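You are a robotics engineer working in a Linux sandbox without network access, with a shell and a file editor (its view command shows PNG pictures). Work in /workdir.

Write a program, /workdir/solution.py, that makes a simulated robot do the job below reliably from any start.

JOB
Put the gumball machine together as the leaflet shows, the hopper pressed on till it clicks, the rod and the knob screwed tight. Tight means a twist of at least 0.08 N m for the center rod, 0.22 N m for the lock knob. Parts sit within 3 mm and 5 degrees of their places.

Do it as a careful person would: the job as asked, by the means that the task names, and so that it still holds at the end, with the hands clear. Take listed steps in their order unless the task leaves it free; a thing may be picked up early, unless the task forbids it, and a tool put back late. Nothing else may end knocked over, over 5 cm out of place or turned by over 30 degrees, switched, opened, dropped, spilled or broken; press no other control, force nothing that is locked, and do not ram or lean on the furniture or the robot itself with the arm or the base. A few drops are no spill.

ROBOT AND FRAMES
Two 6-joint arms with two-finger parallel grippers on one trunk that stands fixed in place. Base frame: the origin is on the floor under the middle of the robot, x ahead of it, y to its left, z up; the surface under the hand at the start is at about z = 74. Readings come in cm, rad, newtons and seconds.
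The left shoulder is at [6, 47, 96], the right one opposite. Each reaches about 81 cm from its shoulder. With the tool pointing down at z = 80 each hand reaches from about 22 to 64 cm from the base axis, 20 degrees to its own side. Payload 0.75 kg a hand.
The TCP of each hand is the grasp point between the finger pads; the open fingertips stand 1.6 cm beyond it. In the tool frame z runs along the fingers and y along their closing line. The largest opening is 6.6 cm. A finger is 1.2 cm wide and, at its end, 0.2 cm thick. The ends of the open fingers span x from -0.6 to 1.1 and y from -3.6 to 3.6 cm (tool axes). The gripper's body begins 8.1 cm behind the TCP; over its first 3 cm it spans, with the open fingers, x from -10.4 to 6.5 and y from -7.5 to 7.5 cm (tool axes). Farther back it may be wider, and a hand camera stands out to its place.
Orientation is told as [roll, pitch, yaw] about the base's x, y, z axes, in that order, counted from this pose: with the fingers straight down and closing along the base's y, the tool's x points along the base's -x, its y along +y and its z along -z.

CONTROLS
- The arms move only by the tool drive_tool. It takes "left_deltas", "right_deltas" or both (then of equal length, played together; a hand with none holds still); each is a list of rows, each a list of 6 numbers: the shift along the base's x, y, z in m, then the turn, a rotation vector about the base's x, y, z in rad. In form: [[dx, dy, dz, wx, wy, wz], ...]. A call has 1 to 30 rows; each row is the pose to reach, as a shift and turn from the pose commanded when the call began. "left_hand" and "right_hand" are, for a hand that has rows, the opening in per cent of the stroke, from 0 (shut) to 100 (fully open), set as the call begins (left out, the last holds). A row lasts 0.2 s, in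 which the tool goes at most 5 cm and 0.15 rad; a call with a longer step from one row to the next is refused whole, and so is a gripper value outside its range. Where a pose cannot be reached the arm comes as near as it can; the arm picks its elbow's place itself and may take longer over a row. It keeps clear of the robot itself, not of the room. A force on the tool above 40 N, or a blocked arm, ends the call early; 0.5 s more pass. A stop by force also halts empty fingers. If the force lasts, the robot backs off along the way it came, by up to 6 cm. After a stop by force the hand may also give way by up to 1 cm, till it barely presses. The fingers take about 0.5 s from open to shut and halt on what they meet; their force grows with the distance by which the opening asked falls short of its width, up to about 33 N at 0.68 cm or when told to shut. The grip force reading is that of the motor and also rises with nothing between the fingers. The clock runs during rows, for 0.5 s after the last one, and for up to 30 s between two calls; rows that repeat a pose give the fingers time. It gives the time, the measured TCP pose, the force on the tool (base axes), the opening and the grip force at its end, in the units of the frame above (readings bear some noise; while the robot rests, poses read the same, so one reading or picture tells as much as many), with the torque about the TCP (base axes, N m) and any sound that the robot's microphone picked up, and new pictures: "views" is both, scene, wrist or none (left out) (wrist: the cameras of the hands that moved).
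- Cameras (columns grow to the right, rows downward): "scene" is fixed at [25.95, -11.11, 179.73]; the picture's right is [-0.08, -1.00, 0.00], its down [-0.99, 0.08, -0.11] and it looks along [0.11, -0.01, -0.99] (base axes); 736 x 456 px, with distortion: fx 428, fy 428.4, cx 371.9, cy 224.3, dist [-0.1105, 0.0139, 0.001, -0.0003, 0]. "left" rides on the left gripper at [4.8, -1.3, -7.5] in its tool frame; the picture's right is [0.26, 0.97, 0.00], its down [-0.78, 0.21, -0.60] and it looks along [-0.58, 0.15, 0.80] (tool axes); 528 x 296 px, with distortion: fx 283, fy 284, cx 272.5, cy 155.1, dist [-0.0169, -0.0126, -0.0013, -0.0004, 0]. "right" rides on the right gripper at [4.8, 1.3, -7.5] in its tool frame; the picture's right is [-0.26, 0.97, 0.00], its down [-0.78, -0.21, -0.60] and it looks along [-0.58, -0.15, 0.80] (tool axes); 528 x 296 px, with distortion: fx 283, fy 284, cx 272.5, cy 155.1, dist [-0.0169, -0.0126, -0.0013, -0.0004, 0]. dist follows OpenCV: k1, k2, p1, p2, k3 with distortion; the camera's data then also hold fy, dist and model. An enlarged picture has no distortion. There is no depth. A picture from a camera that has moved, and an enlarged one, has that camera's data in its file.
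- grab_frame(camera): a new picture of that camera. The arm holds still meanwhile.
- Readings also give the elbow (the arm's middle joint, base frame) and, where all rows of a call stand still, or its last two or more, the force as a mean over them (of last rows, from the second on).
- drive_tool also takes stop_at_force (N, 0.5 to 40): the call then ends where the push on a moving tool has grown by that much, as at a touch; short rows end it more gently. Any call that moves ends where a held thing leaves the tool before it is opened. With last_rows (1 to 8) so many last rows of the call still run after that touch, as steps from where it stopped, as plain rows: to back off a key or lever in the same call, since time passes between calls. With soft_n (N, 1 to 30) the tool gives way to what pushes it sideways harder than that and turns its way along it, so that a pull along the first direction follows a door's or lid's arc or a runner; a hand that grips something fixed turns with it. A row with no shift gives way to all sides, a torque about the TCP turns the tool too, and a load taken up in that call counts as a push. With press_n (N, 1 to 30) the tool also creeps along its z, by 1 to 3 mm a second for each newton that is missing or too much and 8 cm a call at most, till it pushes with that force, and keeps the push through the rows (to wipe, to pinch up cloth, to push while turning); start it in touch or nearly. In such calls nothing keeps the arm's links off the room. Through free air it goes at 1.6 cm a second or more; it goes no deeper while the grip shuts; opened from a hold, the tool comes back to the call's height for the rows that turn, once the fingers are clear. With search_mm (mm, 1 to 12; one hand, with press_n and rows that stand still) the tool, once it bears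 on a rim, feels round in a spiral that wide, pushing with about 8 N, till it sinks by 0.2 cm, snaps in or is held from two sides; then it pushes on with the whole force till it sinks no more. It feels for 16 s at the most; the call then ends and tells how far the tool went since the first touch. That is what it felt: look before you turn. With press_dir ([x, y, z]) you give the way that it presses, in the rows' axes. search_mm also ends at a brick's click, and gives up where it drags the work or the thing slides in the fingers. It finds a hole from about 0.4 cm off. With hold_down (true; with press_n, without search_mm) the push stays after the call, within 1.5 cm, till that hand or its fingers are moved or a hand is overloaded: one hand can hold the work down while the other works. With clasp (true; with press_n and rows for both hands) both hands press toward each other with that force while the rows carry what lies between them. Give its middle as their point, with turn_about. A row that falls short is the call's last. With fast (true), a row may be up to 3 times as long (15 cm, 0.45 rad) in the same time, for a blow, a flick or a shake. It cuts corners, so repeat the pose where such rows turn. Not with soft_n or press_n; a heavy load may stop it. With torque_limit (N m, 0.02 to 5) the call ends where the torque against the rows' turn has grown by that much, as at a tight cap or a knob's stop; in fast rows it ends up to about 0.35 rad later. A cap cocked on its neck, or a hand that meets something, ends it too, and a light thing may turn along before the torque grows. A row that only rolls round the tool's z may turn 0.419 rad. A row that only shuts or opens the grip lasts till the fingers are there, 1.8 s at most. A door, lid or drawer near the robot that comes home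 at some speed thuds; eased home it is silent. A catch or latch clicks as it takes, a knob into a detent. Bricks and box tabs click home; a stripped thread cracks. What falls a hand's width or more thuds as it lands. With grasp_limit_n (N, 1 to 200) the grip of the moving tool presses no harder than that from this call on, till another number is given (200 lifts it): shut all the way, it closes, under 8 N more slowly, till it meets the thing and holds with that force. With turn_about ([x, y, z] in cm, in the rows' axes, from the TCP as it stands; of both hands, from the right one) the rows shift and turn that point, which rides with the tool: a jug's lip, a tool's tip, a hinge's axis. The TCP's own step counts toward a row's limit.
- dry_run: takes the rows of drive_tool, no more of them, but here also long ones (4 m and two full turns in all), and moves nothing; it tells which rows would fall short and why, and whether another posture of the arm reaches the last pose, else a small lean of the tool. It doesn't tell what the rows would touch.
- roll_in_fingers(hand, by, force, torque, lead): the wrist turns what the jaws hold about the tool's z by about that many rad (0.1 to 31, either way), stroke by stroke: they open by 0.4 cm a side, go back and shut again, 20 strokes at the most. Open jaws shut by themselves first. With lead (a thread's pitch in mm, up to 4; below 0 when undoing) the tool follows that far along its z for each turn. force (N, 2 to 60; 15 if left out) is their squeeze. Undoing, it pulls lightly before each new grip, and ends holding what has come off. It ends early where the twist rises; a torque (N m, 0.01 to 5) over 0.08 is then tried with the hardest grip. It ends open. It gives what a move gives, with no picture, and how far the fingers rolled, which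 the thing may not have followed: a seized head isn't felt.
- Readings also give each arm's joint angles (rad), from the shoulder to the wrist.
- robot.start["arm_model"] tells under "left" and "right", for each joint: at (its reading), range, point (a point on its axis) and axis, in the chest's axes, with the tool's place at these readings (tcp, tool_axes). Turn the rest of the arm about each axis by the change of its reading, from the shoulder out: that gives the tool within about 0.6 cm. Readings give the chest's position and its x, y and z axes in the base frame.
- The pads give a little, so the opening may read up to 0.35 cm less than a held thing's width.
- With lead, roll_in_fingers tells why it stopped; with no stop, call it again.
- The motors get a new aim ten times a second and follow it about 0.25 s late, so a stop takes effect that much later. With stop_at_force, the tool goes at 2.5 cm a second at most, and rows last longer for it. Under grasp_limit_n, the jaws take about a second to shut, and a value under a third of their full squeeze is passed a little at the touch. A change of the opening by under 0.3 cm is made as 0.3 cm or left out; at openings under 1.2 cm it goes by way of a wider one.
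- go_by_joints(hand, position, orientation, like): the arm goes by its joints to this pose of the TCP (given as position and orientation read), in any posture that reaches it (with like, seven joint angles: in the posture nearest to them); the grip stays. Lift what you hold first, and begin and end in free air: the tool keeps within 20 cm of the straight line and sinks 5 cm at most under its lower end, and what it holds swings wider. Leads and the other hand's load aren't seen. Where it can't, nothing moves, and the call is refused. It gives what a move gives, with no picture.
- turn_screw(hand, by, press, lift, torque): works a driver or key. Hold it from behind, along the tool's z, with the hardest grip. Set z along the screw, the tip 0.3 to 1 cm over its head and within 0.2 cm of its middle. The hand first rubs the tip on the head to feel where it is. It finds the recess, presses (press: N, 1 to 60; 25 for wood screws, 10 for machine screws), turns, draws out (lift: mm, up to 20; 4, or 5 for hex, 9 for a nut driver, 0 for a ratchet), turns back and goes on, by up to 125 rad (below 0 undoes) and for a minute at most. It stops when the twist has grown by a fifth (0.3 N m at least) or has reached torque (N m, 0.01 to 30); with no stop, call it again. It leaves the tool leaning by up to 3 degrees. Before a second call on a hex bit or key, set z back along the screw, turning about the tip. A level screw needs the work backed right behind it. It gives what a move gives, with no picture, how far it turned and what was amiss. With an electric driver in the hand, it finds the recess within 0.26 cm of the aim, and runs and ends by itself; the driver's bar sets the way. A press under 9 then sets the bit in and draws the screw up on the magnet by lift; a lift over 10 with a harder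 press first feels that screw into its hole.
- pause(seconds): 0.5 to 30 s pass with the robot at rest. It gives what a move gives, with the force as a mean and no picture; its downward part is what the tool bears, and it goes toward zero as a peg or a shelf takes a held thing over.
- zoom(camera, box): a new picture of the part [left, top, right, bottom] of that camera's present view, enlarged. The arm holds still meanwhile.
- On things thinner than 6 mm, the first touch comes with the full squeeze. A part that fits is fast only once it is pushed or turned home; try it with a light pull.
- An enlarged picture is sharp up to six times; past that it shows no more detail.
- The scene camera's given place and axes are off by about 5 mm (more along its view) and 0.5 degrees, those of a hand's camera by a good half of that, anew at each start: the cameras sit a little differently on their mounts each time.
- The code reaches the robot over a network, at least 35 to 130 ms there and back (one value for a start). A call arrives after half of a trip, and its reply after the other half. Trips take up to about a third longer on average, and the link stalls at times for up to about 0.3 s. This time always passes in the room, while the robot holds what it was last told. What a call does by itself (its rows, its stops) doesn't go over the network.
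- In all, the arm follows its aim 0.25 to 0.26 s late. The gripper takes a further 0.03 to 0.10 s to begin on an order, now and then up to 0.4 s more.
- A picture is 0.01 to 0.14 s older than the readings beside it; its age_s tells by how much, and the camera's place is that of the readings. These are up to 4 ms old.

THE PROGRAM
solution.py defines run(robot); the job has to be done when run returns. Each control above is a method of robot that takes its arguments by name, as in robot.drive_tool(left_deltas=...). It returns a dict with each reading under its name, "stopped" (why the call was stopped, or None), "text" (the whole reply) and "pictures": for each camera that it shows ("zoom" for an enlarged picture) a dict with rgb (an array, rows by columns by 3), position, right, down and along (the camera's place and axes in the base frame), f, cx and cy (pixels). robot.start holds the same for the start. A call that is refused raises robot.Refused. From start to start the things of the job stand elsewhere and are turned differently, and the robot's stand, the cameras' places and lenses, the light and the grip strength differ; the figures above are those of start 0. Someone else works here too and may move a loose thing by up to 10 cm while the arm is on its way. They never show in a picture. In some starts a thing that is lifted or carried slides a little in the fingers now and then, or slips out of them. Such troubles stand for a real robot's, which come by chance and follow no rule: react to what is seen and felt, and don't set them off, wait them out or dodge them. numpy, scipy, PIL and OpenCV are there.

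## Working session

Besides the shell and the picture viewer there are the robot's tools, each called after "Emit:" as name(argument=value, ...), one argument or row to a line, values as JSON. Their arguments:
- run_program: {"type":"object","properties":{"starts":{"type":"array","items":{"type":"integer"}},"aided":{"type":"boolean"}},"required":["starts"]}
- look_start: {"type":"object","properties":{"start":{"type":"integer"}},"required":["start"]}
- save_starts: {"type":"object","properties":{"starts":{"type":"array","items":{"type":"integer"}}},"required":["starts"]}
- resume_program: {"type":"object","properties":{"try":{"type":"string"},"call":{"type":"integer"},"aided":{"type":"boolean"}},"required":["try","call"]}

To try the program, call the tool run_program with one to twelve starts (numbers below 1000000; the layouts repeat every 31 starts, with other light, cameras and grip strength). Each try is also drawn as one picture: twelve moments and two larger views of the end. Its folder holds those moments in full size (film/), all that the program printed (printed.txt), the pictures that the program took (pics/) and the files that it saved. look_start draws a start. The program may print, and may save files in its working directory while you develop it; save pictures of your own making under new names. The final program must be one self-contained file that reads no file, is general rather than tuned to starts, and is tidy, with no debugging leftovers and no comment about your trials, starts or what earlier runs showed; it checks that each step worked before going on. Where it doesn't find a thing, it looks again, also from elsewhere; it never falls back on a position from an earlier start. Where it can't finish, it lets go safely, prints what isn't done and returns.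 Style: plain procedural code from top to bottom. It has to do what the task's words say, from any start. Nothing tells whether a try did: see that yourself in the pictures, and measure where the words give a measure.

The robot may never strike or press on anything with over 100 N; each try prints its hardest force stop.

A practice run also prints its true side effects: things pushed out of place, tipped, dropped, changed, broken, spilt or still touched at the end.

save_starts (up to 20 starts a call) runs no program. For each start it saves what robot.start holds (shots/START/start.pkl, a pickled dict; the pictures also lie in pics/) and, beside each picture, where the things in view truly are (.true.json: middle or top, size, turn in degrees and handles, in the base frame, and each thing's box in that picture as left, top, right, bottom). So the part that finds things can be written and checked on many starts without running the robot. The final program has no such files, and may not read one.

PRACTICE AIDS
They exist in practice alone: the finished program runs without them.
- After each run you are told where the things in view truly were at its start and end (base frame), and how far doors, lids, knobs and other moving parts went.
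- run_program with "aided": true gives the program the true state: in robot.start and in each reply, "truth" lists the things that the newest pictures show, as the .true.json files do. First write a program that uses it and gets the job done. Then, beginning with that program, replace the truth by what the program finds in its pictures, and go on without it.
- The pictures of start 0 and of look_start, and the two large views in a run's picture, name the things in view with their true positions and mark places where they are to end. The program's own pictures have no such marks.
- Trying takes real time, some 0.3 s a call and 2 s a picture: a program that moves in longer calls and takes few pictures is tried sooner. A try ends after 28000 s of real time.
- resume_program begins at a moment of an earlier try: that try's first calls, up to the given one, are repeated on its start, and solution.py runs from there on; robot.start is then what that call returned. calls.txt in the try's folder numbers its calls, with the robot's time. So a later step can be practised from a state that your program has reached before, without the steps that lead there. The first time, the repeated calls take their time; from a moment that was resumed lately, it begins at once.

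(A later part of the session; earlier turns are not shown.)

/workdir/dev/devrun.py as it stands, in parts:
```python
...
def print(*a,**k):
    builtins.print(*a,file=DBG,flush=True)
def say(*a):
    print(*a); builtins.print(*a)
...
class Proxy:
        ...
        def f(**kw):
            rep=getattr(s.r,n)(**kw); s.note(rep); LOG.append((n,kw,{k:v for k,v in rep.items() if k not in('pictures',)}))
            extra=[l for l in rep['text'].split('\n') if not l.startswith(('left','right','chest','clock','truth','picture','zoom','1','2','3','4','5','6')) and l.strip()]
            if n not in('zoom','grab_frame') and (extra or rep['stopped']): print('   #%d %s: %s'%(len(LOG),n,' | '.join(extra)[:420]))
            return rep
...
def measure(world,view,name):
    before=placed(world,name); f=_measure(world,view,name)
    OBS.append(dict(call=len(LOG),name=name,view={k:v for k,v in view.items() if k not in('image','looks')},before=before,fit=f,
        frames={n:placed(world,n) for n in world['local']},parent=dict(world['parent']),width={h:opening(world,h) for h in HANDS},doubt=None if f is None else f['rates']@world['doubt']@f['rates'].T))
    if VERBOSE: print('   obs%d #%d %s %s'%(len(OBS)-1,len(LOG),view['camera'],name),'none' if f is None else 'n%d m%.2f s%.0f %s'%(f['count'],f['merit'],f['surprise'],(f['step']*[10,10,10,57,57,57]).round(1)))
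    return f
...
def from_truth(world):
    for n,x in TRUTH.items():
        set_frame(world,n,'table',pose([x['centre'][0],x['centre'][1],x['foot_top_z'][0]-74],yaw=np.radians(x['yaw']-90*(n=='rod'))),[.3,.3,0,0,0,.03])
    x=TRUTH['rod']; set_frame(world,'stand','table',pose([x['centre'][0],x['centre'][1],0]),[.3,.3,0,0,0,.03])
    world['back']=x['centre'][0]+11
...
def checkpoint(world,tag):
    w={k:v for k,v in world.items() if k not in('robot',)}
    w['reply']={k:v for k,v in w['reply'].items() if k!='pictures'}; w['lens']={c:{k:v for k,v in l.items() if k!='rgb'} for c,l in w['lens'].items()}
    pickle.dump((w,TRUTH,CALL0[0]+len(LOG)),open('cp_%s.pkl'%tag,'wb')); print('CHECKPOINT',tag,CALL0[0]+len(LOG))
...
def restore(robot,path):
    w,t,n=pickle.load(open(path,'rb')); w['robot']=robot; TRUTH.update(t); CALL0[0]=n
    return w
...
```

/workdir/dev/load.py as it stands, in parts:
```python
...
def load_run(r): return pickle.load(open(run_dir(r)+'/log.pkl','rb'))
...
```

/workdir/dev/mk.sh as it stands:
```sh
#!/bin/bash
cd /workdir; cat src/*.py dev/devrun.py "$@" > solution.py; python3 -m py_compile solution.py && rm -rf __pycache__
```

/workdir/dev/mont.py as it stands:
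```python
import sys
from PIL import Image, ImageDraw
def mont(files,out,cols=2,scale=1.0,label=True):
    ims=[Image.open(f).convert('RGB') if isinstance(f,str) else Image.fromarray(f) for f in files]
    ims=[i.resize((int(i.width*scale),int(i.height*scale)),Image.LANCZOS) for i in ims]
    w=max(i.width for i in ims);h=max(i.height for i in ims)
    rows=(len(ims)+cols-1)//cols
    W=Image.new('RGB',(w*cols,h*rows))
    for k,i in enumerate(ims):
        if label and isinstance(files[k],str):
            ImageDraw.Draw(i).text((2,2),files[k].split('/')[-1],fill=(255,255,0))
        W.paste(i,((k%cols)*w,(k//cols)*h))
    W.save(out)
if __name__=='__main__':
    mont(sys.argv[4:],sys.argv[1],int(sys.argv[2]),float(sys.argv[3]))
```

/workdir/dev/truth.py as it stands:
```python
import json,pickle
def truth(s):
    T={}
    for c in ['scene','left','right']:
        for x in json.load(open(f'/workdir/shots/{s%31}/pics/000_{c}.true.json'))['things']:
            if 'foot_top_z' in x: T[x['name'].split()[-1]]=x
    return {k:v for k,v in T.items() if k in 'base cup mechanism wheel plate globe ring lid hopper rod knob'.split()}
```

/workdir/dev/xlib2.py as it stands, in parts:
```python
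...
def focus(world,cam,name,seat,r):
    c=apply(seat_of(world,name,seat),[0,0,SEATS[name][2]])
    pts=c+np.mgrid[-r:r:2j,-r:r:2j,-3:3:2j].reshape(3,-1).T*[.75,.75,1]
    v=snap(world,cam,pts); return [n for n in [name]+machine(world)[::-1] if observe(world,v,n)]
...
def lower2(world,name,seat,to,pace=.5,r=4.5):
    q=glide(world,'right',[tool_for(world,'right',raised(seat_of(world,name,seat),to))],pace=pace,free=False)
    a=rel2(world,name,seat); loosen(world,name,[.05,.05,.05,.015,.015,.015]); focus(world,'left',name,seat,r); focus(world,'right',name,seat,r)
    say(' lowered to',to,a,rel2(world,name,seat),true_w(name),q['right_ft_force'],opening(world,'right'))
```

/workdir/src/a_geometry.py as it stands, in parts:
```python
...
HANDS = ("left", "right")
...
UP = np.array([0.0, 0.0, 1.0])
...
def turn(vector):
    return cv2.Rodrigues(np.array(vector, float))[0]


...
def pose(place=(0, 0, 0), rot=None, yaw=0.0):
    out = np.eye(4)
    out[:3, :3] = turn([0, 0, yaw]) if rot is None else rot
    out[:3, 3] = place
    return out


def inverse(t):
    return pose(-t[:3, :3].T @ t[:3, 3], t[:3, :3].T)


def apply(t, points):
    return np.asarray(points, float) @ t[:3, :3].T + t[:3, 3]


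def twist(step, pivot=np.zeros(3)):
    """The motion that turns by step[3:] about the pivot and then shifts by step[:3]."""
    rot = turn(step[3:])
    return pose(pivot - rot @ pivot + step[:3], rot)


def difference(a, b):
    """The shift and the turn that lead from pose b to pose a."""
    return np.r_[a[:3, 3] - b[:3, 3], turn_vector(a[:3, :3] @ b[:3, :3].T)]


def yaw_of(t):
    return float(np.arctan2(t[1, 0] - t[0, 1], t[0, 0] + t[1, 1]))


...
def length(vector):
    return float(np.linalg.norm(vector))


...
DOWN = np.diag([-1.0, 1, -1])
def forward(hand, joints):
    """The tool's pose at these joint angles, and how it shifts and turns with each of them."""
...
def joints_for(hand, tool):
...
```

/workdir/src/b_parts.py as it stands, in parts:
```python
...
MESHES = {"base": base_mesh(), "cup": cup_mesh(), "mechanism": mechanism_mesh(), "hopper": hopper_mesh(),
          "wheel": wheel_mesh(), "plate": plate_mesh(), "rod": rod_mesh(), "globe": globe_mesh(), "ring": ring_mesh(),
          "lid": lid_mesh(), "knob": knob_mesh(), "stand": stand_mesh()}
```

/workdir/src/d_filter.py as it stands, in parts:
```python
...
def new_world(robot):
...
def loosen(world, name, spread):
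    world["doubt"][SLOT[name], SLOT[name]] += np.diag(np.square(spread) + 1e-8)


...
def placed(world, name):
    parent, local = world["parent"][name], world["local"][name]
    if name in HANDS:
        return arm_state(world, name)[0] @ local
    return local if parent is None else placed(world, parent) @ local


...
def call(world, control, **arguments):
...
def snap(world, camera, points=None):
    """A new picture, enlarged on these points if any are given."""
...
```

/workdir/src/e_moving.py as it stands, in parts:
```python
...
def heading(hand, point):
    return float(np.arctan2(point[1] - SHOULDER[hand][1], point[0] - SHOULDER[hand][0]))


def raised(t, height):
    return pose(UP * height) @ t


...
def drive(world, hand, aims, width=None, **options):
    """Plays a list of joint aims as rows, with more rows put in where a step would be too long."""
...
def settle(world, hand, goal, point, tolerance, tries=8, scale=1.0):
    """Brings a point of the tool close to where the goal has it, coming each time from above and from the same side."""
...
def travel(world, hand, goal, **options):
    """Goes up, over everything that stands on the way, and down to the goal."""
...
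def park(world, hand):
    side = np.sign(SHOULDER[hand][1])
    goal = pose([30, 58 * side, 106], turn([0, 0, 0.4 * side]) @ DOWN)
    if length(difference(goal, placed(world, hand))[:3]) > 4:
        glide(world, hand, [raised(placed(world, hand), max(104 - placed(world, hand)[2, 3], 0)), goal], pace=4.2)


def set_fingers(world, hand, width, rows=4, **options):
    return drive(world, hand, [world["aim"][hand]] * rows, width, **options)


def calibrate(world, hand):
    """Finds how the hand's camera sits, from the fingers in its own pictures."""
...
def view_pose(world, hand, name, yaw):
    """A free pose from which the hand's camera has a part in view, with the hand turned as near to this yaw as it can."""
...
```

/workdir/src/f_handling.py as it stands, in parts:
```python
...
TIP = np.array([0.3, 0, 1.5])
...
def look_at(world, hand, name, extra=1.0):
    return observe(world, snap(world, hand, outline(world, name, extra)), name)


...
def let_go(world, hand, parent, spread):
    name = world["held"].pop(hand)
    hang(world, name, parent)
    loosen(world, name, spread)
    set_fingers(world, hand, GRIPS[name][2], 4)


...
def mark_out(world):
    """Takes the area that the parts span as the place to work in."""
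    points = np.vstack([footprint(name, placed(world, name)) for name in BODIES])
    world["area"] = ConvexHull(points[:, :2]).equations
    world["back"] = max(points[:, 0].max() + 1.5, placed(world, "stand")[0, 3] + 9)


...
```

Emit:
resume_program(
  try="019_start8",
  call=432,
  aided=true,
)

```text
start 8: the program ran to its end; ended at 897 s after 98 calls; force stops 0; side effects: gum rod is still touched; picture: runs/023_start8/film.png
truly, at the start (base frame, cm): machine base middle [46.7, -16.3, 78.5], turned -91.0 degrees; coin cup middle [35.6, -6.9, 75.9], turned -178.0 degrees; coin mechanism middle [29.0, 11.3, 76.2], turned -101.0 degrees; candy wheel middle [63.8, -5.4, 75.2], turned -75.0 degrees; brush plate middle [53.9, 8.7, 74.8], turned 17.0 degrees; globe middle [56.4, -44.5, 78.8], turned 139.0 degrees; sealing ring middle [32.3, -23.5, 74.6], turned -44.0 degrees; machine lid middle [39.2, -41.7, 75.5], turned 56.0 degrees; hopper middle [41.8, 9.2, 76.5], turned 164.0 degrees; center rod middle [58.3, -27.5, 79.9], turned 90.0 degrees; lock knob middle [60.7, -13.8, 75.0], turned -14.0 degrees
truly, at the end (base frame, cm): machine base middle [46.8, -16.2, 78.5], turned -91.0 degrees; coin mechanism middle [41.7, -16.2, 80.7], turned -91.0 degrees; candy wheel middle [47.2, -16.3, 84.8], turned -90.0 degrees; brush plate middle [47.0, -16.4, 85.3], turned -91.0 degrees; globe middle [56.4, -44.5, 78.8], turned 139.0 degrees; sealing ring middle [32.3, -23.5, 74.6], turned -44.0 degrees; machine lid middle [39.2, -41.7, 75.5], turned 56.0 degrees; hopper middle [47.2, -16.3, 85.0], turned 90.0 degrees; center rod middle [47.2, -16.3, 91.8], turned -172.0 degrees; lock knob middle [60.7, -13.8, 75.0], turned -14.0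 degrees; gumball machine leaflet middle [80.5, -12.8, 87.3], turned -88.0 degrees; price flag middle [68.8, 39.0, 78.8], turned -90.0 degrees; green tray middle [51.6, 44.5, 75.4], turned -90.0 degrees
 lowered to 0.6 [-0.1  0.9  8.1  0.2 -0.   0.2] [ 0.2  0.4  7.5 -0.1  0.3  0.2] TRUE [0. 0.] foot 12.9 yaw 179 tilt 0 base [46.8, -16.3] -91.0 [4.8, 3.2, 2.1] 1.28
0 None [  0.3  -0.1   0.2  -0.9   0.6 143.4] [-1.5, -2.8, -4.3] [-0.02, 0.13, 0.02] 1.3 TRUE [0. 0.] foot 12.9 yaw 35 tilt 0 base [46.8, -16.3] -91.0
1 None [  0.2  -0.4   1.   -0.5  -1.1 300.3] [-1.3, -0.6, 0.3] [0.11, -0.12, 0.02] 1.33 TRUE [ 0.1 -0.1] foot 12.8 yaw 96 tilt 0 base [46.8, -16.3] -91.0
2 None [  0.2  -0.7   1.3  -0.4  -1.3 300.4] [2.7, 3.1, 1.9] [-0.1, 0.14, 0.02] 1.33 TRUE [ 0.1 -0.1] foot 12.8 yaw 156 tilt 0 base [46.8, -16.3] -91.0
3 None [  0.3  -0.5   1.2  -0.6  -1.4 300.4] [-2.4, -0.3, 0.4] [0.08, -0.08, 0.03] 1.33 TRUE [0.2 0. ] foot 12.6 yaw -144 tilt 0 base [46.8, -16.3] -91.0
4 None [  0.2  -0.6   0.9  -0.4  -0.9 300.4] [-3.0, -1.5, -0.1] [0.06, -0.08, 0.02] 1.32 TRUE [ 0.2 -0.1] foot 12.7 yaw -84 tilt 1 base [46.8, -16.3] -91.0
5 None [  0.1  -0.6   1.5  -0.2  -1.7 300.1] [0.1, -0.4, 0.6] [0.04, 0.06, 0.04] 1.33 TRUE [ 0.3 -0.1] foot 12.5 yaw -24 tilt 0 base [46.8, -16.3] -91.0
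6 None [  0.2  -0.5   0.9  -0.4  -1.1 301. ] [-3.0, -1.4, -0.3] [0.01, -0.04, 0.06] 1.33 TRUE [ 0.3 -0.1] foot 12.4 yaw 35 tilt 1 base [46.8, -16.3] -91.0
7 stopped in row 8 (right hand): the torque grew by the amount asked; the commanded pose is now the measured one [ -0.   -0.9   1.8   0.1  -2.1 206.9] [0.4, 0.5, 0.2] [0.01, -0.01, -0.13] 1.33 TRUE [ 0.4 -0.1] foot 12.3 yaw -172 tilt 0 base [46.8, -16.2] -91.0
```

```bash
cd /workdir && grep -h "heard" runs/021_start8/dbg.txt runs/023_start8/dbg.txt runs/013_start8/dbg.txt runs/017_start8/dbg.txt runs/019_start8/dbg.txt| cut -c1-200; grep -v "^   obs" runs/023_start8/dbg.txt | cut -c1-150 | head -30; dev/py -c "
from load import *
L=load_run('023')
last=None
for k,(n,kw,r) in enumerate(L['log']):
    t=r.get('truth')
    if t:
        t=t if isinstance(t,list) else t['things']
        d={x['name'].split()[-1]:x for x in t}
        if 'hopper' in d and 'base' in d:
            cur=(d['hopper']['centre'],d['hopper']['tilt'],d['base']['centre'])
            if cur!=last: print(k+1,n,cur)
            last=cur
print(d['hopper'])
"
```

```text
   #18 drive_tool: heard: pop
   #18 drive_tool: heard: pop
   #182 drive_tool: heard: snap
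   #100 drive_tool: heard: thud | stopped in row 5 (right hand): the held thing left the tool; the commanded pose is now the measured one
 lowered to 0.6 [-0.1  0.9  8.1  0.2 -0.   0.2] [ 0.2  0.4  7.5 -0.1  0.3  0.2] TRUE [0. 0.] foot 12.9 yaw 179 tilt 0 base [46.8, -16.3] -91.0 [4.8, 3
0 None [  0.3  -0.1   0.2  -0.9   0.6 143.4] [-1.5, -2.8, -4.3] [-0.02, 0.13, 0.02] 1.3 TRUE [0. 0.] foot 12.9 yaw 35 tilt 0 base [46.8, -16.3] -91.0
 off [ 0.5  0.4  6.1  0.3 -1.1 -0.4]
 off False [ 0.9 -0.   1.1  0.1 -0.1 -0.2]
   #18 drive_tool: heard: pop
1 None [  0.2  -0.4   1.   -0.5  -1.1 300.3] [-1.3, -0.6, 0.3] [0.11, -0.12, 0.02] 1.33 TRUE [ 0.1 -0.1] foot 12.8 yaw 96 tilt 0 base [46.8, -16.3] -9
 off [ 1.  -2.3 -2.  -0.4  0.  -0.9]
 off True [-0.1  0.4 -0.6 -0.1  0.1 -0.3]
2 None [  0.2  -0.7   1.3  -0.4  -1.3 300.4] [2.7, 3.1, 1.9] [-0.1, 0.14, 0.02] 1.33 TRUE [ 0.1 -0.1] foot 12.8 yaw 156 tilt 0 base [46.8, -16.3] -91.
 off [ 0.5 -0.9 -2.5 -0.6 -0.  -0.7]
 off True [-0.3 -0.3  0.4 -0.1 -0.1  0.2]
3 None [  0.3  -0.5   1.2  -0.6  -1.4 300.4] [-2.4, -0.3, 0.4] [0.08, -0.08, 0.03] 1.33 TRUE [0.2 0. ] foot 12.6 yaw -144 tilt 0 base [46.8, -16.3] -9
 off [ 0.4 -2.  -0.6 -0.5  0.  -0.5]
 off True [ 0.5  0.2  0.6  0.  -0.2 -0. ]
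4 None [  0.2  -0.6   0.9  -0.4  -0.9 300.4] [-3.0, -1.5, -0.1] [0.06, -0.08, 0.02] 1.32 TRUE [ 0.2 -0.1] foot 12.7 yaw -84 tilt 1 base [46.8, -16.3] 
 off [ 0.7 -1.8 -0.8 -0.5 -0.1 -0.7]
 off False [-0.7 -0.   0.5 -0.1  0.1  0.1]
5 None [  0.1  -0.6   1.5  -0.2  -1.7 300.1] [0.1, -0.4, 0.6] [0.04, 0.06, 0.04] 1.33 TRUE [ 0.3 -0.1] foot 12.5 yaw -24 tilt 0 base [46.8, -16.3] -91
 off [ 0.9 -1.9 -0.7 -0.4 -0.4 -0.8]
 off True [-0.1  0.  -0.2 -0.  -0.1  0.2]
6 None [  0.2  -0.5   0.9  -0.4  -1.1 301. ] [-3.0, -1.4, -0.3] [0.01, -0.04, 0.06] 1.33 TRUE [ 0.3 -0.1] foot 12.4 yaw 35 tilt 1 base [46.8, -16.3] -
 off [-0.1 -1.8 -1.6 -0.4 -0.2 -0.7]
 off True [-0.3  0.3 -0.5 -0.   0.1  0.1]
   #96 drive_tool: stopped in row 8 (right hand): the torque grew by the amount asked; the commanded pose is now the measured one
7 stopped in row 8 (right hand): the torque grew by the amount asked; the commanded pose is now the measured one [ -0.   -0.9   1.8   0.1  -2.1 206.9]
CHECKPOINT d 530
cpu 7 calls 98
1 drive_tool ([46.8, -16.3, 85.0], 0, [46.8, -16.3, 78.5])
18 drive_tool ([47.1, -16.2, 85.0], 0, [46.8, -16.2, 78.5])
19 drive_tool ([46.9, -16.3, 85.0], 0, [46.8, -16.3, 78.5])
30 drive_tool ([46.9, -16.3, 85.0], 0, [46.8, -16.2, 78.5])
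31 drive_tool ([46.9, -16.3, 85.1], 0, [46.8, -16.3, 78.5])
32 grab_frame ([46.9, -16.3, 85.0], 0, [46.8, -16.3, 78.5])
43 drive_tool ([47.0, -16.3, 85.0], 0, [46.8, -16.2, 78.5])
44 drive_tool ([47.0, -16.3, 85.0], 0, [46.8, -16.3, 78.5])
55 drive_tool ([47.2, -16.2, 85.0], 0, [46.8, -16.2, 78.5])
56 drive_tool ([47.0, -16.3, 85.2], 1, [46.8, -16.3, 78.5])
58 drive_tool ([47.1, -16.3, 85.1], 0, [46.8, -16.3, 78.5])
70 drive_tool ([47.2, -16.3, 85.0], 0, [46.8, -16.2, 78.5])
71 drive_tool ([47.1, -16.3, 85.0], 0, [46.8, -16.3, 78.5])
80 drive_tool ([47.0, -16.3, 85.0], 0, [46.8, -16.3, 78.5])
81 drive_tool ([47.3, -16.2, 85.0], 0, [46.8, -16.2, 78.5])
82 drive_tool ([47.1, -16.3, 85.1], 1, [46.8, -16.3, 78.5])
84 drive_tool ([47.1, -16.3, 85.0], 0, [46.8, -16.3, 78.5])
94 drive_tool ([47.2, -16.3, 85.0], 0, [46.8, -16.3, 78.5])
95 drive_tool ([47.2, -16.3, 85.0], 0, [46.8, -16.2, 78.5])
{'name': 'hopper', 'centre': [47.2, -16.3, 85.0], 'size': [10.4, 10.4, 5.0], 'yaw': 90.0, 'tilt': 0, 'foot_top_z': [82.5, 87.5]}
```

```bash
cd /workdir && cat > dev/x9.py <<'E'
def roll(world,hand,angle,sink=0,step=.13,**o):
    a=world['aim'][hand]; b=joints_for(hand,raised(forward(hand,a)[0],-sink))+[0,0,0,0,0,angle]
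    n=int(abs(angle)/step)+1
    return drive(world,hand,list(np.linspace(a,b,n+1)[1:]),**o)
def main(robot):
    world=new_world(robot); hand='right'
    for h in HANDS: park(world,h)
    call(world,'grab_frame',camera='scene'); from_truth(world); mark_out(world); calibrate(world,hand)
    name='base'; travel(world,hand,view_pose(world,hand,name,heading(hand,placed(world,name)[:3,3]))); look_at(world,hand,name,3); look_at(world,hand,name)
    c=placed(world,name)[:3,3]; goal=pose(c+UP*17,turn([0,0,heading(hand,c)])@DOWN); travel(world,hand,goal); look_at(world,hand,name); settle(world,hand,goal,TIP,.1,3)
    roll(world,hand,-2.7); out=[]
    for a in [0]+[.6]*9+[-.6]*9:
        if a: roll(world,hand,a)
        v=snap(world,hand); d=world['doubt'].copy(); loosen(world,hand,[.3,.3,.3,.02,.02,.02]); f=measure(world,v,name); world['doubt']=d
        B=placed(world,name); B=twist(f['step'],apply(B,MESHES[name]['middle']))@B
        out.append((world['read'][hand].copy(),inverse(B)@placed(world,hand),f['merit'],world['reply']['right_joint angles']))
    pickle.dump((out,world['local']['right eye'],world['mount'][hand]),open('roll.pkl','wb'))
E
dev/mk.sh dev/x9.py && echo built
```

```text
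built
```

Emit:
run_program(
  starts=[8,0,26],
  aided=true,
)

```text
start 8: the program ran to its end; ended at 62 s after 54 calls; force stops 0; side effects: none; picture: runs/024_start8/film.png
truly, at the start (base frame, cm): machine base middle [46.7, -16.3, 78.5], turned -91.0 degrees; coin cup middle [35.6, -6.9, 75.9], turned -178.0 degrees; coin mechanism middle [29.0, 11.3, 76.2], turned -101.0 degrees; candy wheel middle [63.8, -5.4, 75.2], turned -75.0 degrees; brush plate middle [53.9, 8.7, 74.8], turned 17.0 degrees; globe middle [56.4, -44.5, 78.8], turned 139.0 degrees; sealing ring middle [32.3, -23.5, 74.6], turned -44.0 degrees; machine lid middle [39.2, -41.7, 75.5], turned 56.0 degrees; hopper middle [41.8, 9.2, 76.5], turned 164.0 degrees; center rod middle [58.3, -27.5, 79.9], turned 90.0 degrees; lock knob middle [60.7, -13.8, 75.0], turned -14.0 degrees
truly, at the end (base frame, cm): machine base middle [46.7, -16.3, 78.5], turned -91.0 degrees; coin cup middle [35.6, -6.9, 75.9], turned -178.0 degrees; coin mechanism middle [29.0, 11.3, 76.2], turned -101.0 degrees; candy wheel middle [63.8, -5.4, 75.2], turned -75.0 degrees; brush plate middle [53.9, 8.7, 74.8], turned 17.0 degrees; globe middle [56.4, -44.5, 78.8], turned 139.0 degrees; sealing ring middle [32.3, -23.5, 74.6], turned -44.0 degrees; machine lid middle [39.2, -41.7, 75.5], turned 56.0 degrees; hopper middle [41.8, 9.2, 76.5], turned 164.0 degrees; center rod middle [58.3, -27.5, 79.9], turned 90.0 degrees; lock knob middle [60.7, -13.8, 75.0], turned -14.0 degrees; gumball machine leaflet middle [80.5, -12.8, 87.3], turned -88.0 degrees; green tray middle [51.6, 44.5, 75.4], turned -90.0 degrees

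start 0: the program ran to its end; ended at 61 s after 54 calls; force stops 0; side effects: none; picture: runs/024_start0/film.png
truly, at the start (base frame, cm): machine base middle [41.5, -11.5, 78.5], turned 14.0 degrees; coin cup middle [33.0, 3.4, 75.9], turned -93.0 degrees; coin mechanism middle [35.0, 12.0, 76.2], turned 121.0 degrees; candy wheel middle [63.9, 2.9, 75.2], turned 34.0 degrees; brush plate middle [46.6, 14.6, 74.8], turned 11.0 degrees; globe middle [55.3, -43.5, 78.8], turned -126.0 degrees; sealing ring middle [36.9, -27.3, 74.6], turned 117.0 degrees; machine lid middle [37.5, -41.4, 75.5], turned 103.0 degrees; hopper middle [46.8, 4.0, 76.5], turned -90.0 degrees; center rod middle [58.3, -27.5, 79.9], turned 90.0 degrees; lock knob middle [65.8, -11.8, 75.0], turned 93.0 degrees
truly, at the end (base frame, cm): machine base middle [41.5, -11.5, 78.5], turned 14.0 degrees; coin cup middle [33.0, 3.4, 75.9], turned -93.0 degrees; coin mechanism middle [35.0, 12.0, 76.2], turned 121.0 degrees; candy wheel middle [63.9, 2.9, 75.2], turned 34.0 degrees; brush plate middle [46.6, 14.6, 74.8], turned 11.0 degrees; globe middle [55.3, -43.5, 78.8], turned -126.0 degrees; sealing ring middle [36.9, -27.3, 74.6], turned 117.0 degrees; machine lid middle [37.5, -41.4, 75.5], turned 103.0 degrees; hopper middle [46.8, 4.0, 76.5], turned -90.0 degrees; center rod middle [58.3, -27.5, 79.9], turned 90.0 degrees; lock knob middle [65.8, -11.8, 75.0], turned 93.0 degrees; gumball machine leaflet middle [81.1, -13.7, 87.3], turned -93.0 degrees; green tray middle [51.6, 44.5, 75.4], turned -90.0 degrees

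start 26: the program ran to its end; ended at 57 s after 52 calls; force stops 0; side effects: none; picture: runs/024_start26/film.png
truly, at the start (base frame, cm): machine base middle [34.0, -11.7, 78.5], turned 173.0 degrees; coin cup middle [53.4, -10.6, 75.9], turned -97.0 degrees; coin mechanism middle [33.6, 13.6, 76.2], turned 169.0 degrees; candy wheel middle [57.5, -19.3, 75.2], turned -176.0 degrees; brush plate middle [56.7, 10.6, 74.8], turned 133.0 degrees; globe middle [44.5, -42.7, 78.8], turned -62.0 degrees; sealing ring middle [41.9, -26.2, 74.6], turned 16.0 degrees; machine lid middle [27.6, -33.6, 75.5], turned 176.0 degrees; hopper middle [37.8, 3.5, 76.5], turned -83.0 degrees; center rod middle [53.3, -27.5, 79.9], turned 90.0 degrees; lock knob middle [46.6, -13.5, 75.0], turned -178.0 degrees
truly, at the end (base frame, cm): machine base middle [34.0, -11.7, 78.5], turned 173.0 degrees; coin cup middle [53.4, -10.6, 75.9], turned -97.0 degrees; coin mechanism middle [33.6, 13.6, 76.2], turned 169.0 degrees; candy wheel middle [57.5, -19.3, 75.2], turned -176.0 degrees; brush plate middle [56.7, 10.6, 74.8], turned 133.0 degrees; globe middle [44.5, -42.7, 78.8], turned -62.0 degrees; sealing ring middle [41.9, -26.2, 74.6], turned 16.0 degrees; machine lid middle [27.6, -33.6, 75.5], turned 176.0 degrees; hopper middle [37.8, 3.5, 76.5], turned -83.0 degrees; center rod middle [53.3, -27.5, 79.9], turned 90.0 degrees; lock knob middle [46.6, -13.5, 75.0], turned -178.0 degrees; green tray middle [46.6, 44.5, 75.4], turned -90.0 degrees; gumball machine leaflet middle [75.1, -17.6, 87.3], turned -88.0 degrees; price flag middle [63.8, 50.0, 78.8], turned -90.0 degrees
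```

```bash
cd /workdir && cat > /tmp/s.py <<'E'
from load import *
from scipy.optimize import least_squares
for s in (8,0,26):
    out,eye,mount=pickle.load(open(f'runs/024_start{s}/roll.pkl','rb'))
    out=[o for o in out if o[2]>.35]
    print(s,'eye-mount',difference(eye,mount)*[1,1,1,57,57,57],len(out))
    A0=out[0][1]@inverse(out[0][0])
    def res(p):
        r=[]
        for R,M,m,j in out:
            T=twist(p[:6],out[0][1][:3,3])@A0@R@twist(np.r_[p[6:8],0,p[8:10],0])
            d=difference(pose(apply(M,[0,0,10]),M[:3,:3]),pose(apply(T,[0,0,10]),T[:3,:3])); r.append(d*[1,1,1,5,5,5])
        return np.concatenate(r)
    f=least_squares(res,np.zeros(10)); p=f.x
    print(' hand frame in the axis frame: xy',p[6:8],'tilt',p[8:10]*57.3)
    r=f.fun.reshape(-1,6); print(' res',r.std(0)*[10,10,10,11,11,11])
    P=np.array([o[0][:3,3] for o in out]); print(' read x',((P[:,0]-P[0,0])*10).round(0),'\n      y',((P[:,1]-P[0,1])*10).round(0),'\n      z',((P[:,2]-P[0,2])*10).round(0))
    Rb=A0[:3,:3].T
    print(' resx',((r[:,:3]@Rb.T)[:,0]*10).round(1),'\n resy',((r[:,:3]@Rb.T)[:,1]*10).round(1))
E
dev/py /tmp/s.py
```

```text
8 eye-mount [ 0.37  0.12 -0.26  0.32 -0.17 -0.07] 19
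 hand frame in the axis frame: xy [-0.1  -0.02] tilt [-0.12  0.13]
 res [0.14 0.23 0.35 0.2  0.21 0.1 ]
 read x [ 0. -0. -1. -2. -2. -2. -2. -2. -2. -1. -1. -2. -2. -3. -3. -3. -2. -1. -1.] 
      y [ 0.  1.  1.  0.  1.  1.  2.  1.  0.  1.  1.  1.  1.  1.  0.  1. -1. -1.  1.] 
      z [ 0. -1. -2. -4. -4. -7. -7. -7. -7. -5. -5. -5. -7. -6. -6. -5. -4. -3. -3.]
 resx [-0.5  0.1  0.3  0.3  0.1 -0.1 -0.4  0.2  0.2  0.1  0.2  0.1 -0.3 -0.1 -0.1  0.2  0.2  0.1 -0.4] 
 resy [-0.1 -0.4 -0.1 -0.1  0.   0.2  0.1 -0.1 -0.2  0.1 -0.2 -0.   0.1 -0.   0.2  0.1  0.1  0.1  0.1]
0 eye-mount [-0.54 -0.1   0.36  0.11 -0.07  0.06] 19
 hand frame in the axis frame: xy [ 0.01 -0.07] tilt [-0.12  0.38]
 res [0.23 0.17 0.34 0.17 0.24 0.13]
 read x [ 0. -0. -1. -0.  1.  2.  1.  0.  1.  1.  2.  0. -0. -1. -2. -1. -1.  0.  1.] 
      y [ 0.  1.  1.  2.  3.  3.  1.  0. -0.  0.  2.  2.  3.  2.  2.  1.  0.  0. -0.] 
      z [ 0. -0.  0. -1. -3. -5. -9. -8. -7. -3. -4. -7. -8. -7. -6. -3. -1. -0. -1.]
 resx [-0.2  0.1  0.1 -0.1 -0.1 -0.3  0.2  0.1  0.4  0.4  0.3 -0.1 -0.1 -0.  -0.2 -0.2  0.2  0.1 -0.6] 
 resy [ 0.1  0.1  0.1  0.2  0.   0.  -0.1 -0.  -0.2 -0.   0.   0.1 -0.1 -0.2 -0.3 -0.3  0.1  0.3  0.1]
26 eye-mount [-0.17 -0.03  0.33  0.16 -0.04 -0.21] 19
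 hand frame in the axis frame: xy [-0.07  0.01] tilt [-0.01  0.34]
 res [0.2  0.26 0.39 0.22 0.23 0.16]
 read x [ 0.  0. -0.  0.  1. -0.  0.  0.  0. -0. -0. -0. -1. -0. -1. -1. -0. -0.  1.] 
      y [ 0.  0.  0.  0.  1.  1.  1.  1.  0. -0.  1.  1.  1.  1. -0. -1. -0. -1.  0.] 
      z [ 0.  0.  0.  0. -0. -2. -2. -2. -3. -2. -2. -3. -3. -3. -3. -3. -1. -0. -0.]
 resx [ 0.1  0.1  0.4  0.1 -0.2 -0.1 -0.2  0.1  0.   0.1  0.1 -0.  -0.2 -0.2  0.   0.1  0.3  0.1 -0.5] 
 resy [-0.1  0.  -0.   0.5 -0.3  0.1  0.1  0.1 -0.1 -0.4 -0.4  0.   0.4 -0.  -0.4  0.3 -0.1  0.2 -0.2]
```

```bash
cd /workdir && cat > dev/x7.py <<'E'
def roll(world,hand,angle,sink=0,step=.13,**o):
    a=world['aim'][hand]; b=joints_for(hand,raised(forward(hand,a)[0],-sink))+[0,0,0,0,0,angle]
    n=int(abs(angle)/step)+1
    return drive(world,hand,list(np.linspace(a,b,n+1)[1:]),**o)
def nudge(world,hand,d):
    b=joints_for(hand,pose(d)@forward(hand,world['aim'][hand])[0]); return drive(world,hand,[(b+world['aim'][hand])/2,b,b,b,b])
def main(robot):
    world=restore(robot,'/workdir/dev/cp_c.pkl'); name='rod'; seat=world['seat']; hand='right'
    lower2(world,name,seat,.6)
    grip=inverse(world['local'][name]); grip=pose([0,0,grip[2,3]],turn([0,0,yaw_of(grip@pose(rot=DOWN))])@DOWN)
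    roll(world,hand,2*np.pi/3,.15); let_go(world,hand,'hopper',[.03,.03,.03,.01,.01,.02]); roll(world,hand,-2*np.pi/3,-.15)
    def regrip():
        set_fingers(world,hand,4.6); loosen(world,'base',[.2,.2,0,0,0,.02]); loosen(world,name,[.05,.05,.05,.01,.01,.02])
        focus(world,'right',name,seat,4.5); look_at(world,hand,name); focus(world,'left',name,seat,4.5)
        T=placed(world,name); H=placed(world,hand)
        goal=min([T@pose(yaw=i*np.pi/3)@grip for i in range(6)],key=lambda g:length(difference(g,H)[3:]))
        settle(world,hand,goal,TIP*[0,1,1],.06,5,.7); set_fingers(world,hand,0,7)
    for way in ([1,0,0],[0,1,0],[0,0,1],[-1,0,0]):
        regrip(); p0=world['read'][hand]; way=np.array(way,float); say('way',way); popped=False
        for k in range(1,13):
            r=nudge(world,hand,way*.2); call(world,'grab_frame',camera='left')
            popped='pop' in r['text']
            print(k*2,(difference(world['read'][hand],p0)*[10,10,10,57,57,57]).round(1),r['right_mean force'],r['right_moment'],TRUTH['hopper']['centre'],TRUTH['base']['centre'],TRUTH['base']['tilt'],TRUTH['rod']['centre'],'POP'*popped)
            if popped: break
        nudge(world,hand,-way*.2*k)
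        if popped:
            regrip()
            for k in range(1,9):
                r=nudge(world,hand,[0,0,-.5])
                if 'snap' in r['text']: break
            print('resnap',k,r['right_mean force'],'snap' in r['text']); nudge(world,hand,[0,0,.5*k-.8])
E
dev/mk.sh dev/xlib.py dev/xlib2.py dev/x7.py && echo built
```

```text
built
```

Emit:
resume_program(
  try="019_start8",
  call=432,
  aided=true,
)

```text
start 8: the program ran to its end; ended at 821 s after 143 calls; force stops 0; side effects: gum rod is still touched; picture: runs/025_start8/film.png
truly, at the start (base frame, cm): machine base middle [46.7, -16.3, 78.5], turned -91.0 degrees; coin cup middle [35.6, -6.9, 75.9], turned -178.0 degrees; coin mechanism middle [29.0, 11.3, 76.2], turned -101.0 degrees; candy wheel middle [63.8, -5.4, 75.2], turned -75.0 degrees; brush plate middle [53.9, 8.7, 74.8], turned 17.0 degrees; globe middle [56.4, -44.5, 78.8], turned 139.0 degrees; sealing ring middle [32.3, -23.5, 74.6], turned -44.0 degrees; machine lid middle [39.2, -41.7, 75.5], turned 56.0 degrees; hopper middle [41.8, 9.2, 76.5], turned 164.0 degrees; center rod middle [58.3, -27.5, 79.9], turned 90.0 degrees; lock knob middle [60.7, -13.8, 75.0], turned -14.0 degrees
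truly, at the end (base frame, cm): machine base middle [46.8, -16.2, 78.5], turned -91.0 degrees; coin cup middle [47.5, -16.4, 80.1], turned -91.0 degrees; coin mechanism middle [41.7, -16.2, 80.7], turned -91.0 degrees; candy wheel middle [47.1, -16.8, 85.1], turned -89.0 degrees; brush plate middle [46.9, -16.8, 85.6], turned -90.0 degrees; globe middle [56.4, -44.5, 78.8], turned 139.0 degrees; sealing ring middle [32.3, -23.5, 74.6], turned -44.0 degrees; machine lid middle [39.2, -41.7, 75.5], turned 56.0 degrees; hopper middle [47.1, -16.7, 85.3], turned 91.0 degrees; center rod middle [47.1, -16.3, 92.6], turned 61.0 degrees; lock knob middle [60.7, -13.8, 75.0], turned -14.0 degrees; gumball machine leaflet middle [80.5, -12.8, 87.3], turned -88.0 degrees; price flag middle [68.8, 39.0, 78.8], turned -90.0 degrees; green tray middle [51.6, 44.5, 75.4], turned -90.0 degrees
 lowered to 0.6 [-0.1  0.9  8.1  0.2 -0.   0.2] [ 0.2  0.4  7.5 -0.1  0.3  0.2] TRUE [0. 0.] foot 12.9 yaw 179 tilt 0 base [46.8, -16.3] -91.0 [4.8, 3.2, 2.1] 1.28
way [1. 0. 0.]
way [0. 1. 0.]
way [0. 0. 1.]
way [-1.  0.  0.]
```

```bash
cd /workdir && grep -v "^   obs" runs/025_start8/dbg.txt | cut -c1-190
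```

```text
 lowered to 0.6 [-0.1  0.9  8.1  0.2 -0.   0.2] [ 0.2  0.4  7.5 -0.1  0.3  0.2] TRUE [0. 0.] foot 12.9 yaw 179 tilt 0 base [46.8, -16.3] -91.0 [4.8, 3.2, 2.1] 1.28
way [1. 0. 0.]
2 [ 0.1  0.1  0.  -0.1  0.1 -0. ] [-4.15, -1.49, 1.95] [0.11, 0.03, -0.02] [46.8, -16.3, 85.0] [46.8, -16.3, 78.5] 0 [46.8, -16.3, 92.4] 
4 [ 0.3  0.3  0.  -0.2  0.4 -0. ] [-7.83, -3.55, 2.39] [0.13, -0.12, -0.04] [46.8, -16.3, 85.0] [46.8, -16.3, 78.5] 0 [46.8, -16.2, 92.4] 
6 [ 0.6  0.4 -0.1 -0.4  0.6  0.1] [-11.24, -5.09, 3.49] [0.04, -0.05, -0.06] [46.8, -16.3, 85.0] [46.8, -16.3, 78.5] 0 [46.8, -16.2, 92.4] 
   #23 drive_tool: heard: pop
8 [ 5.4  0.1 -0.3 -0.2  0.4 -0. ] [-6.17, -2.6, 1.68] [0.02, 0.1, -0.01] [47.3, -16.3, 85.0] [46.8, -16.3, 78.5] 0 [47.3, -16.3, 92.4] POP
resnap 8 [-3.55, -1.46, 22.36] False
way [0. 1. 0.]
2 [ 0.1  0.1  0.1  0.  -0.1 -0. ] [-0.77, -0.17, 4.79] [-0.08, 0.08, 0.01] [47.1, -16.3, 85.1] [46.8, -16.2, 78.5] 0 [47.1, -16.3, 92.5] 
4 [ 0.1  0.2  0.1  0.  -0.1 -0. ] [-1.84, -1.39, 2.73] [-0.08, 0.09, -0.03] [47.1, -16.3, 85.1] [46.8, -16.2, 78.5] 0 [47.1, -16.3, 92.5] 
6 [ 0.   0.3  0.1  0.1 -0.1 -0.1] [-3.78, -3.74, 1.06] [-0.06, 0.01, 0.04] [47.1, -16.3, 85.1] [46.8, -16.2, 78.5] 0 [47.1, -16.3, 92.5] 
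8 [ 0.3  1.3  0.1  0.  -0.1  0.1] [-3.64, -3.62, 1.33] [0.02, -0.04, 0.01] [47.1, -16.2, 85.1] [46.8, -16.2, 78.5] 0 [47.1, -16.2, 92.5] 
10 [ 0.6  2.3 -0.6 -0.  -0.2 -0.2] [-2.96, -4.03, 1.09] [-0.04, -0.06, 0.02] [47.1, -16.2, 85.1] [46.8, -16.2, 78.5] 0 [47.2, -16.1, 92.4] 
12 [ 0.9  2.7 -0.4 -0.2 -0.  -0.2] [-5.79, -7.23, 0.56] [-0.1, -0.04, 0.02] [47.2, -16.2, 85.1] [46.8, -16.2, 78.5] 0 [47.2, -16.0, 92.5] 
14 [ 1.1  3.4  0.1 -0.4  0.1 -0.3] [-7.03, -8.19, 2.14] [-0.16, -0.01, 0.04] [47.2, -16.1, 85.1] [46.8, -16.2, 78.5] 0 [47.2, -16.0, 92.5] 
16 [ 1.8  4.7  0.8 -0.5  0.  -0.3] [-7.25, -8.68, 2.73] [-0.22, -0.05, 0.01] [47.2, -16.1, 85.2] [46.8, -16.2, 78.5] 0 [47.3, -15.8, 92.6] 
18 [ 2.1  5.6  1.2 -0.6 -0.2 -0.5] [-6.89, -9.44, 3.1] [-0.29, -0.06, 0.07] [47.2, -16.1, 85.3] [46.8, -16.2, 78.5] 0 [47.3, -15.7, 92.6] 
20 [ 2.6  6.9  1.9 -0.6 -0.2 -0.5] [-7.0, -9.84, 3.38] [-0.29, -0.09, 0.02] [47.3, -16.0, 85.3] [46.8, -16.2, 78.5] 0 [47.4, -15.6, 92.7] 
22 [ 3.3  8.3  2.9 -0.7 -0.1 -0.5] [-7.11, -10.25, 3.88] [-0.33, -0.08, 0.06] [47.3, -16.0, 85.5] [46.8, -16.2, 78.5] 0 [47.4, -15.5, 92.8] 
24 [ 4.   9.6  3.9 -0.9 -0.  -0.6] [-7.51, -11.32, 4.57] [-0.36, -0.1, 0.0] [47.3, -16.0, 85.5] [46.8, -16.2, 78.5] 0 [47.5, -15.3, 92.9] 
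way [0. 0. 1.]
2 [0.  0.  0.1 0.  0.  0. ] [-2.8, -1.13, -0.65] [0.04, -0.19, 0.01] [47.2, -16.3, 85.0] [46.8, -16.2, 78.5] 0 [47.2, -16.3, 92.4] 
4 [-0.4 -0.1  0.2 -0.   0.1 -0. ] [-1.93, -0.56, -2.37] [0.18, -0.17, 0.0] [47.1, -16.3, 85.0] [46.8, -16.2, 78.5] 0 [47.1, -16.3, 92.4] 
6 [-0.9 -0.5  0.8 -0.1  0.4  0.1] [-2.66, -0.47, -3.34] [0.2, -0.13, -0.01] [47.1, -16.3, 85.1] [46.8, -16.2, 78.5] 0 [47.1, -16.3, 92.4] 
8 [-1.  -0.7  2.3 -0.2  0.6  0.1] [-3.09, -0.7, -3.83] [0.22, -0.12, -0.04] [47.1, -16.3, 85.2] [46.8, -16.2, 78.5] 0 [47.1, -16.4, 92.6] 
10 [-1.2 -0.9  2.5 -0.2  0.6  0.1] [-2.35, -0.29, -3.42] [0.2, -0.11, -0.02] [47.1, -16.3, 85.2] [46.8, -16.2, 78.5] 0 [47.0, -16.4, 92.6] 
12 [-1.2 -0.9  3.8 -0.3  0.8  0.1] [-3.75, -0.57, -4.26] [0.2, -0.07, -0.04] [47.1, -16.3, 85.4] [46.8, -16.2, 78.5] 0 [47.0, -16.4, 92.7] 
14 [-0.7 -2.2  5.4 -0.4  1.  -0.1] [-3.5, -1.71, -3.57] [0.04, -0.05, -0.02] [47.1, -16.5, 85.5] [46.8, -16.2, 78.5] 0 [47.1, -16.5, 92.9] 
16 [-0.2 -2.1  7.6 -0.4  0.8 -0.1] [-3.6, -2.36, -3.66] [0.07, -0.05, -0.01] [47.2, -16.5, 85.7] [46.8, -16.2, 78.5] 0 [47.1, -16.5, 93.1] 
18 [ 0.5 -1.9  9.9 -0.4  0.8  0.1] [-2.52, -1.62, -3.21] [0.09, -0.03, -0.03] [47.2, -16.4, 86.0] [46.8, -16.2, 78.5] 0 [47.2, -16.5, 93.3] 
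20 [ 0.2 -2.1 11.2 -0.4  0.9  0.1] [-3.35, -2.78, -3.67] [0.09, -0.04, 0.03] [47.2, -16.5, 86.1] [46.8, -16.2, 78.5] 0 [47.2, -16.5, 93.5] 
22 [ 0.1 -3.1 11.8 -0.7  0.9  0.1] [-1.61, -1.35, -3.55] [0.03, 0.03, 0.0] [47.2, -16.6, 86.2] [46.8, -16.2, 78.5] 0 [47.2, -16.6, 93.5] 
24 [ 0.2 -3.  12.1 -0.7  0.9  0.1] [-2.0, -1.05, -3.73] [0.08, -0.04, -0.04] [47.2, -16.6, 86.2] [46.8, -16.2, 78.5] 0 [47.2, -16.6, 93.6] 
way [-1.  0.  0.]
2 [-0.1 -0.1  0.   0.2 -0.2 -0. ] [3.73, 3.01, 9.81] [-0.14, 0.16, -0.02] [47.3, -16.6, 85.3] [46.8, -16.2, 78.5] 0 [47.3, -16.2, 92.6] 
4 [-0.9 -0.3  0.2  0.4 -0.6 -0. ] [6.83, 4.43, 9.32] [-0.12, 0.11, -0.01] [47.3, -16.6, 85.3] [46.8, -16.2, 78.5] 0 [47.2, -16.2, 92.6] 
6 [-2.3 -0.5  0.3  0.5 -0.6 -0.1] [7.92, 4.14, 8.99] [0.0, 0.01, 0.02] [47.1, -16.6, 85.3] [46.8, -16.2, 78.5] 0 [47.1, -16.2, 92.6] 
8 [-4.4 -0.6  0.3  0.3 -0.6 -0.1] [7.69, 4.06, 8.66] [-0.07, 0.03, 0.01] [46.9, -16.7, 85.3] [46.8, -16.2, 78.5] 0 [46.9, -16.3, 92.6] 
10 [-4.7 -0.7  0.3  0.3 -0.6 -0.3] [7.56, 3.51, 7.6] [0.0, -0.02, 0.05] [46.9, -16.7, 85.3] [46.8, -16.2, 78.5] 0 [46.9, -16.3, 92.6] 
12 [-8.7 -1.   0.2  0.3 -0.5 -0.1] [7.05, 3.64, 8.93] [-0.1, 0.05, 0.0] [46.5, -16.7, 85.3] [46.8, -16.2, 78.5] 0 [46.5, -16.3, 92.6] 
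14 [-10.9  -0.5   0.1   0.3  -0.6   0. ] [7.17, 4.43, 9.01] [-0.14, 0.01, 0.02] [46.3, -16.6, 85.3] [46.8, -16.2, 78.5] 0 [46.2, -16.2, 92.6] 
16 [-11.1  -0.6   0.1   0.4  -0.7  -0.1] [7.41, 4.27, 8.78] [-0.09, -0.03, -0.01] [46.2, -16.6, 85.3] [46.8, -16.2, 78.5] 0 [46.2, -16.3, 92.6] 
18 [-12.8  -1.    0.4   0.3  -0.8  -0.2] [7.67, 3.93, 8.59] [-0.05, -0.08, 0.01] [46.2, -16.7, 85.3] [46.8, -16.2, 78.5] 0 [46.1, -16.3, 92.7] 
20 [-14.1  -1.5   0.9   0.3  -0.8  -0.3] [8.46, 4.03, 8.66] [-0.05, -0.08, -0.01] [46.2, -16.7, 85.4] [46.8, -16.2, 78.5] 0 [45.9, -16.3, 92.7] 
22 [-15.5  -1.9   1.2   0.3  -0.8  -0.4] [8.12, 3.54, 8.68] [-0.1, -0.08, 0.02] [46.1, -16.7, 85.4] [46.8, -16.2, 78.5] 0 [45.8, -16.4, 92.8] 
24 [-17.1  -2.6   1.5   0.2  -0.9  -0.3] [8.38, 3.56, 9.0] [-0.1, -0.15, -0.01] [46.0, -16.7, 85.5] [46.8, -16.2, 78.5] 0 [45.6, -16.4, 92.8] 
cpu 5 calls 143
```

```bash
cd /workdir && cat > dev/xlib3.py <<'E'
def roll(world,hand,angle,sink=0,step=.13,**o):
    a=world['aim'][hand]; b=joints_for(hand,raised(forward(hand,a)[0],-sink))+[0,0,0,0,0,angle]
    n=int(abs(angle)/step)+1
    return drive(world,hand,list(np.linspace(a,b,n+1)[1:])+[b,b],**o)
def nudge(world,hand,d):
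    b=joints_for(hand,pose(d)@forward(hand,world['aim'][hand])[0]); return drive(world,hand,[(b+world['aim'][hand])/2,b,b,b,b])
def J(world): return joints_for('right',world['read']['right'])
def tr(n): x=TRUTH[n]; return x['centre'],x['yaw']
E
cat > dev/x7.py <<'E'
def main(robot):
    world=restore(robot,'/workdir/dev/cp_c.pkl'); name='rod'; seat=world['seat']; hand='right'
    lower2(world,name,seat,.7)
    grip=inverse(world['local'][name]); grip=pose([0,0,grip[2,3]],turn([0,0,yaw_of(grip@pose(rot=DOWN))])@DOWN)
    let_go(world,hand,'hopper',[.03,.03,.03,.01,.01,.02]); roll(world,hand,-2*np.pi/3)
    for k in range(12):
        focus(world,'right',name,seat,4.5); look_at(world,hand,name); focus(world,'left',name,seat,4.5)
        T=placed(world,name); H=placed(world,hand)
        goal=min([T@pose(yaw=i*np.pi/3)@grip for i in range(6)],key=lambda g:length(difference(g,H)[3:]))
        ok=settle(world,hand,goal,TIP*[0,1,1],.06,5,.7); print('off',ok,(difference(placed(world,hand),goal)*[10,10,10,57,57,57]).round(1))
        r=set_fingers(world,hand,0,12,grasp_limit_n=2); j0=J(world); p0=world['read'][hand]; print('  shut',r['right_gripper_width'],r['right_gripper_force'],r['right_mean force'],tr(name))
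        for i in range(4):
            r=roll(world,hand,np.pi/3,.05)
            print('    ',(difference(world['read'][hand],p0)*[10,10,10,57,57,57]).round(1),r['right_gripper_width'],r['right_gripper_force'],r.get('right_mean force'),r['right_moment'],tr(name),tr('hopper'),TRUTH['base']['yaw'])
        j1=J(world); world['local'][name]=world['local'][name]@pose([0,0,-(j1-j0)[5]/62.8],yaw=-(j1-j0)[5]); loosen(world,name,[.01,.01,.02,.005,.005,.1]); set_fingers(world,hand,4.6,grasp_limit_n=200)
        roll(world,hand,-4*np.pi/3,-.2)
    call(world,'pause',seconds=.5); checkpoint(world,'d')
E
dev/mk.sh dev/xlib.py dev/xlib2.py dev/xlib3.py dev/x7.py && echo built
```

```text
built
```

Emit:
resume_program(
  try="019_start8",
  call=432,
  aided=true,
)

```text
start 8: the program ran to its end; ended at 1089 s after 182 calls; force stops 0; side effects: none; picture: runs/026_start8/film.png
truly, at the start (base frame, cm): machine base middle [46.7, -16.3, 78.5], turned -91.0 degrees; coin cup middle [35.6, -6.9, 75.9], turned -178.0 degrees; coin mechanism middle [29.0, 11.3, 76.2], turned -101.0 degrees; candy wheel middle [63.8, -5.4, 75.2], turned -75.0 degrees; brush plate middle [53.9, 8.7, 74.8], turned 17.0 degrees; globe middle [56.4, -44.5, 78.8], turned 139.0 degrees; sealing ring middle [32.3, -23.5, 74.6], turned -44.0 degrees; machine lid middle [39.2, -41.7, 75.5], turned 56.0 degrees; hopper middle [41.8, 9.2, 76.5], turned 164.0 degrees; center rod middle [58.3, -27.5, 79.9], turned 90.0 degrees; lock knob middle [60.7, -13.8, 75.0], turned -14.0 degrees
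truly, at the end (base frame, cm): machine base middle [46.8, -16.3, 78.5], turned -92.0 degrees; coin mechanism middle [41.7, -16.2, 80.7], turned -92.0 degrees; candy wheel middle [45.2, -15.8, 85.3], turned -71.0 degrees; brush plate middle [45.0, -16.0, 85.7], turned -71.0 degrees; globe middle [56.4, -44.5, 78.8], turned 139.0 degrees; sealing ring middle [32.3, -23.5, 74.6], turned -44.0 degrees; machine lid middle [39.2, -41.7, 75.5], turned 56.0 degrees; hopper middle [45.3, -15.8, 85.4], turned 107.0 degrees; center rod middle [45.6, -16.0, 92.2], turned -153.0 degrees; lock knob middle [60.7, -13.8, 75.0], turned -14.0 degrees; gumball machine leaflet middle [80.5, -12.8, 87.3], turned -88.0 degrees; price flag middle [68.8, 39.0, 78.8], turned -90.0 degrees; green tray middle [51.6, 44.5, 75.4], turned -90.0 degrees
 lowered to 0.7 [-0.2  0.9  8.1  0.1  0.1  0.2] [ 0.2  0.4  7.5 -0.1  0.3  0.1] TRUE [0. 0.] foot 12.9 yaw 179 tilt 0 base [46.8, -16.3] -91.0 [5.0, 3.3, 1.4] 1.28
```

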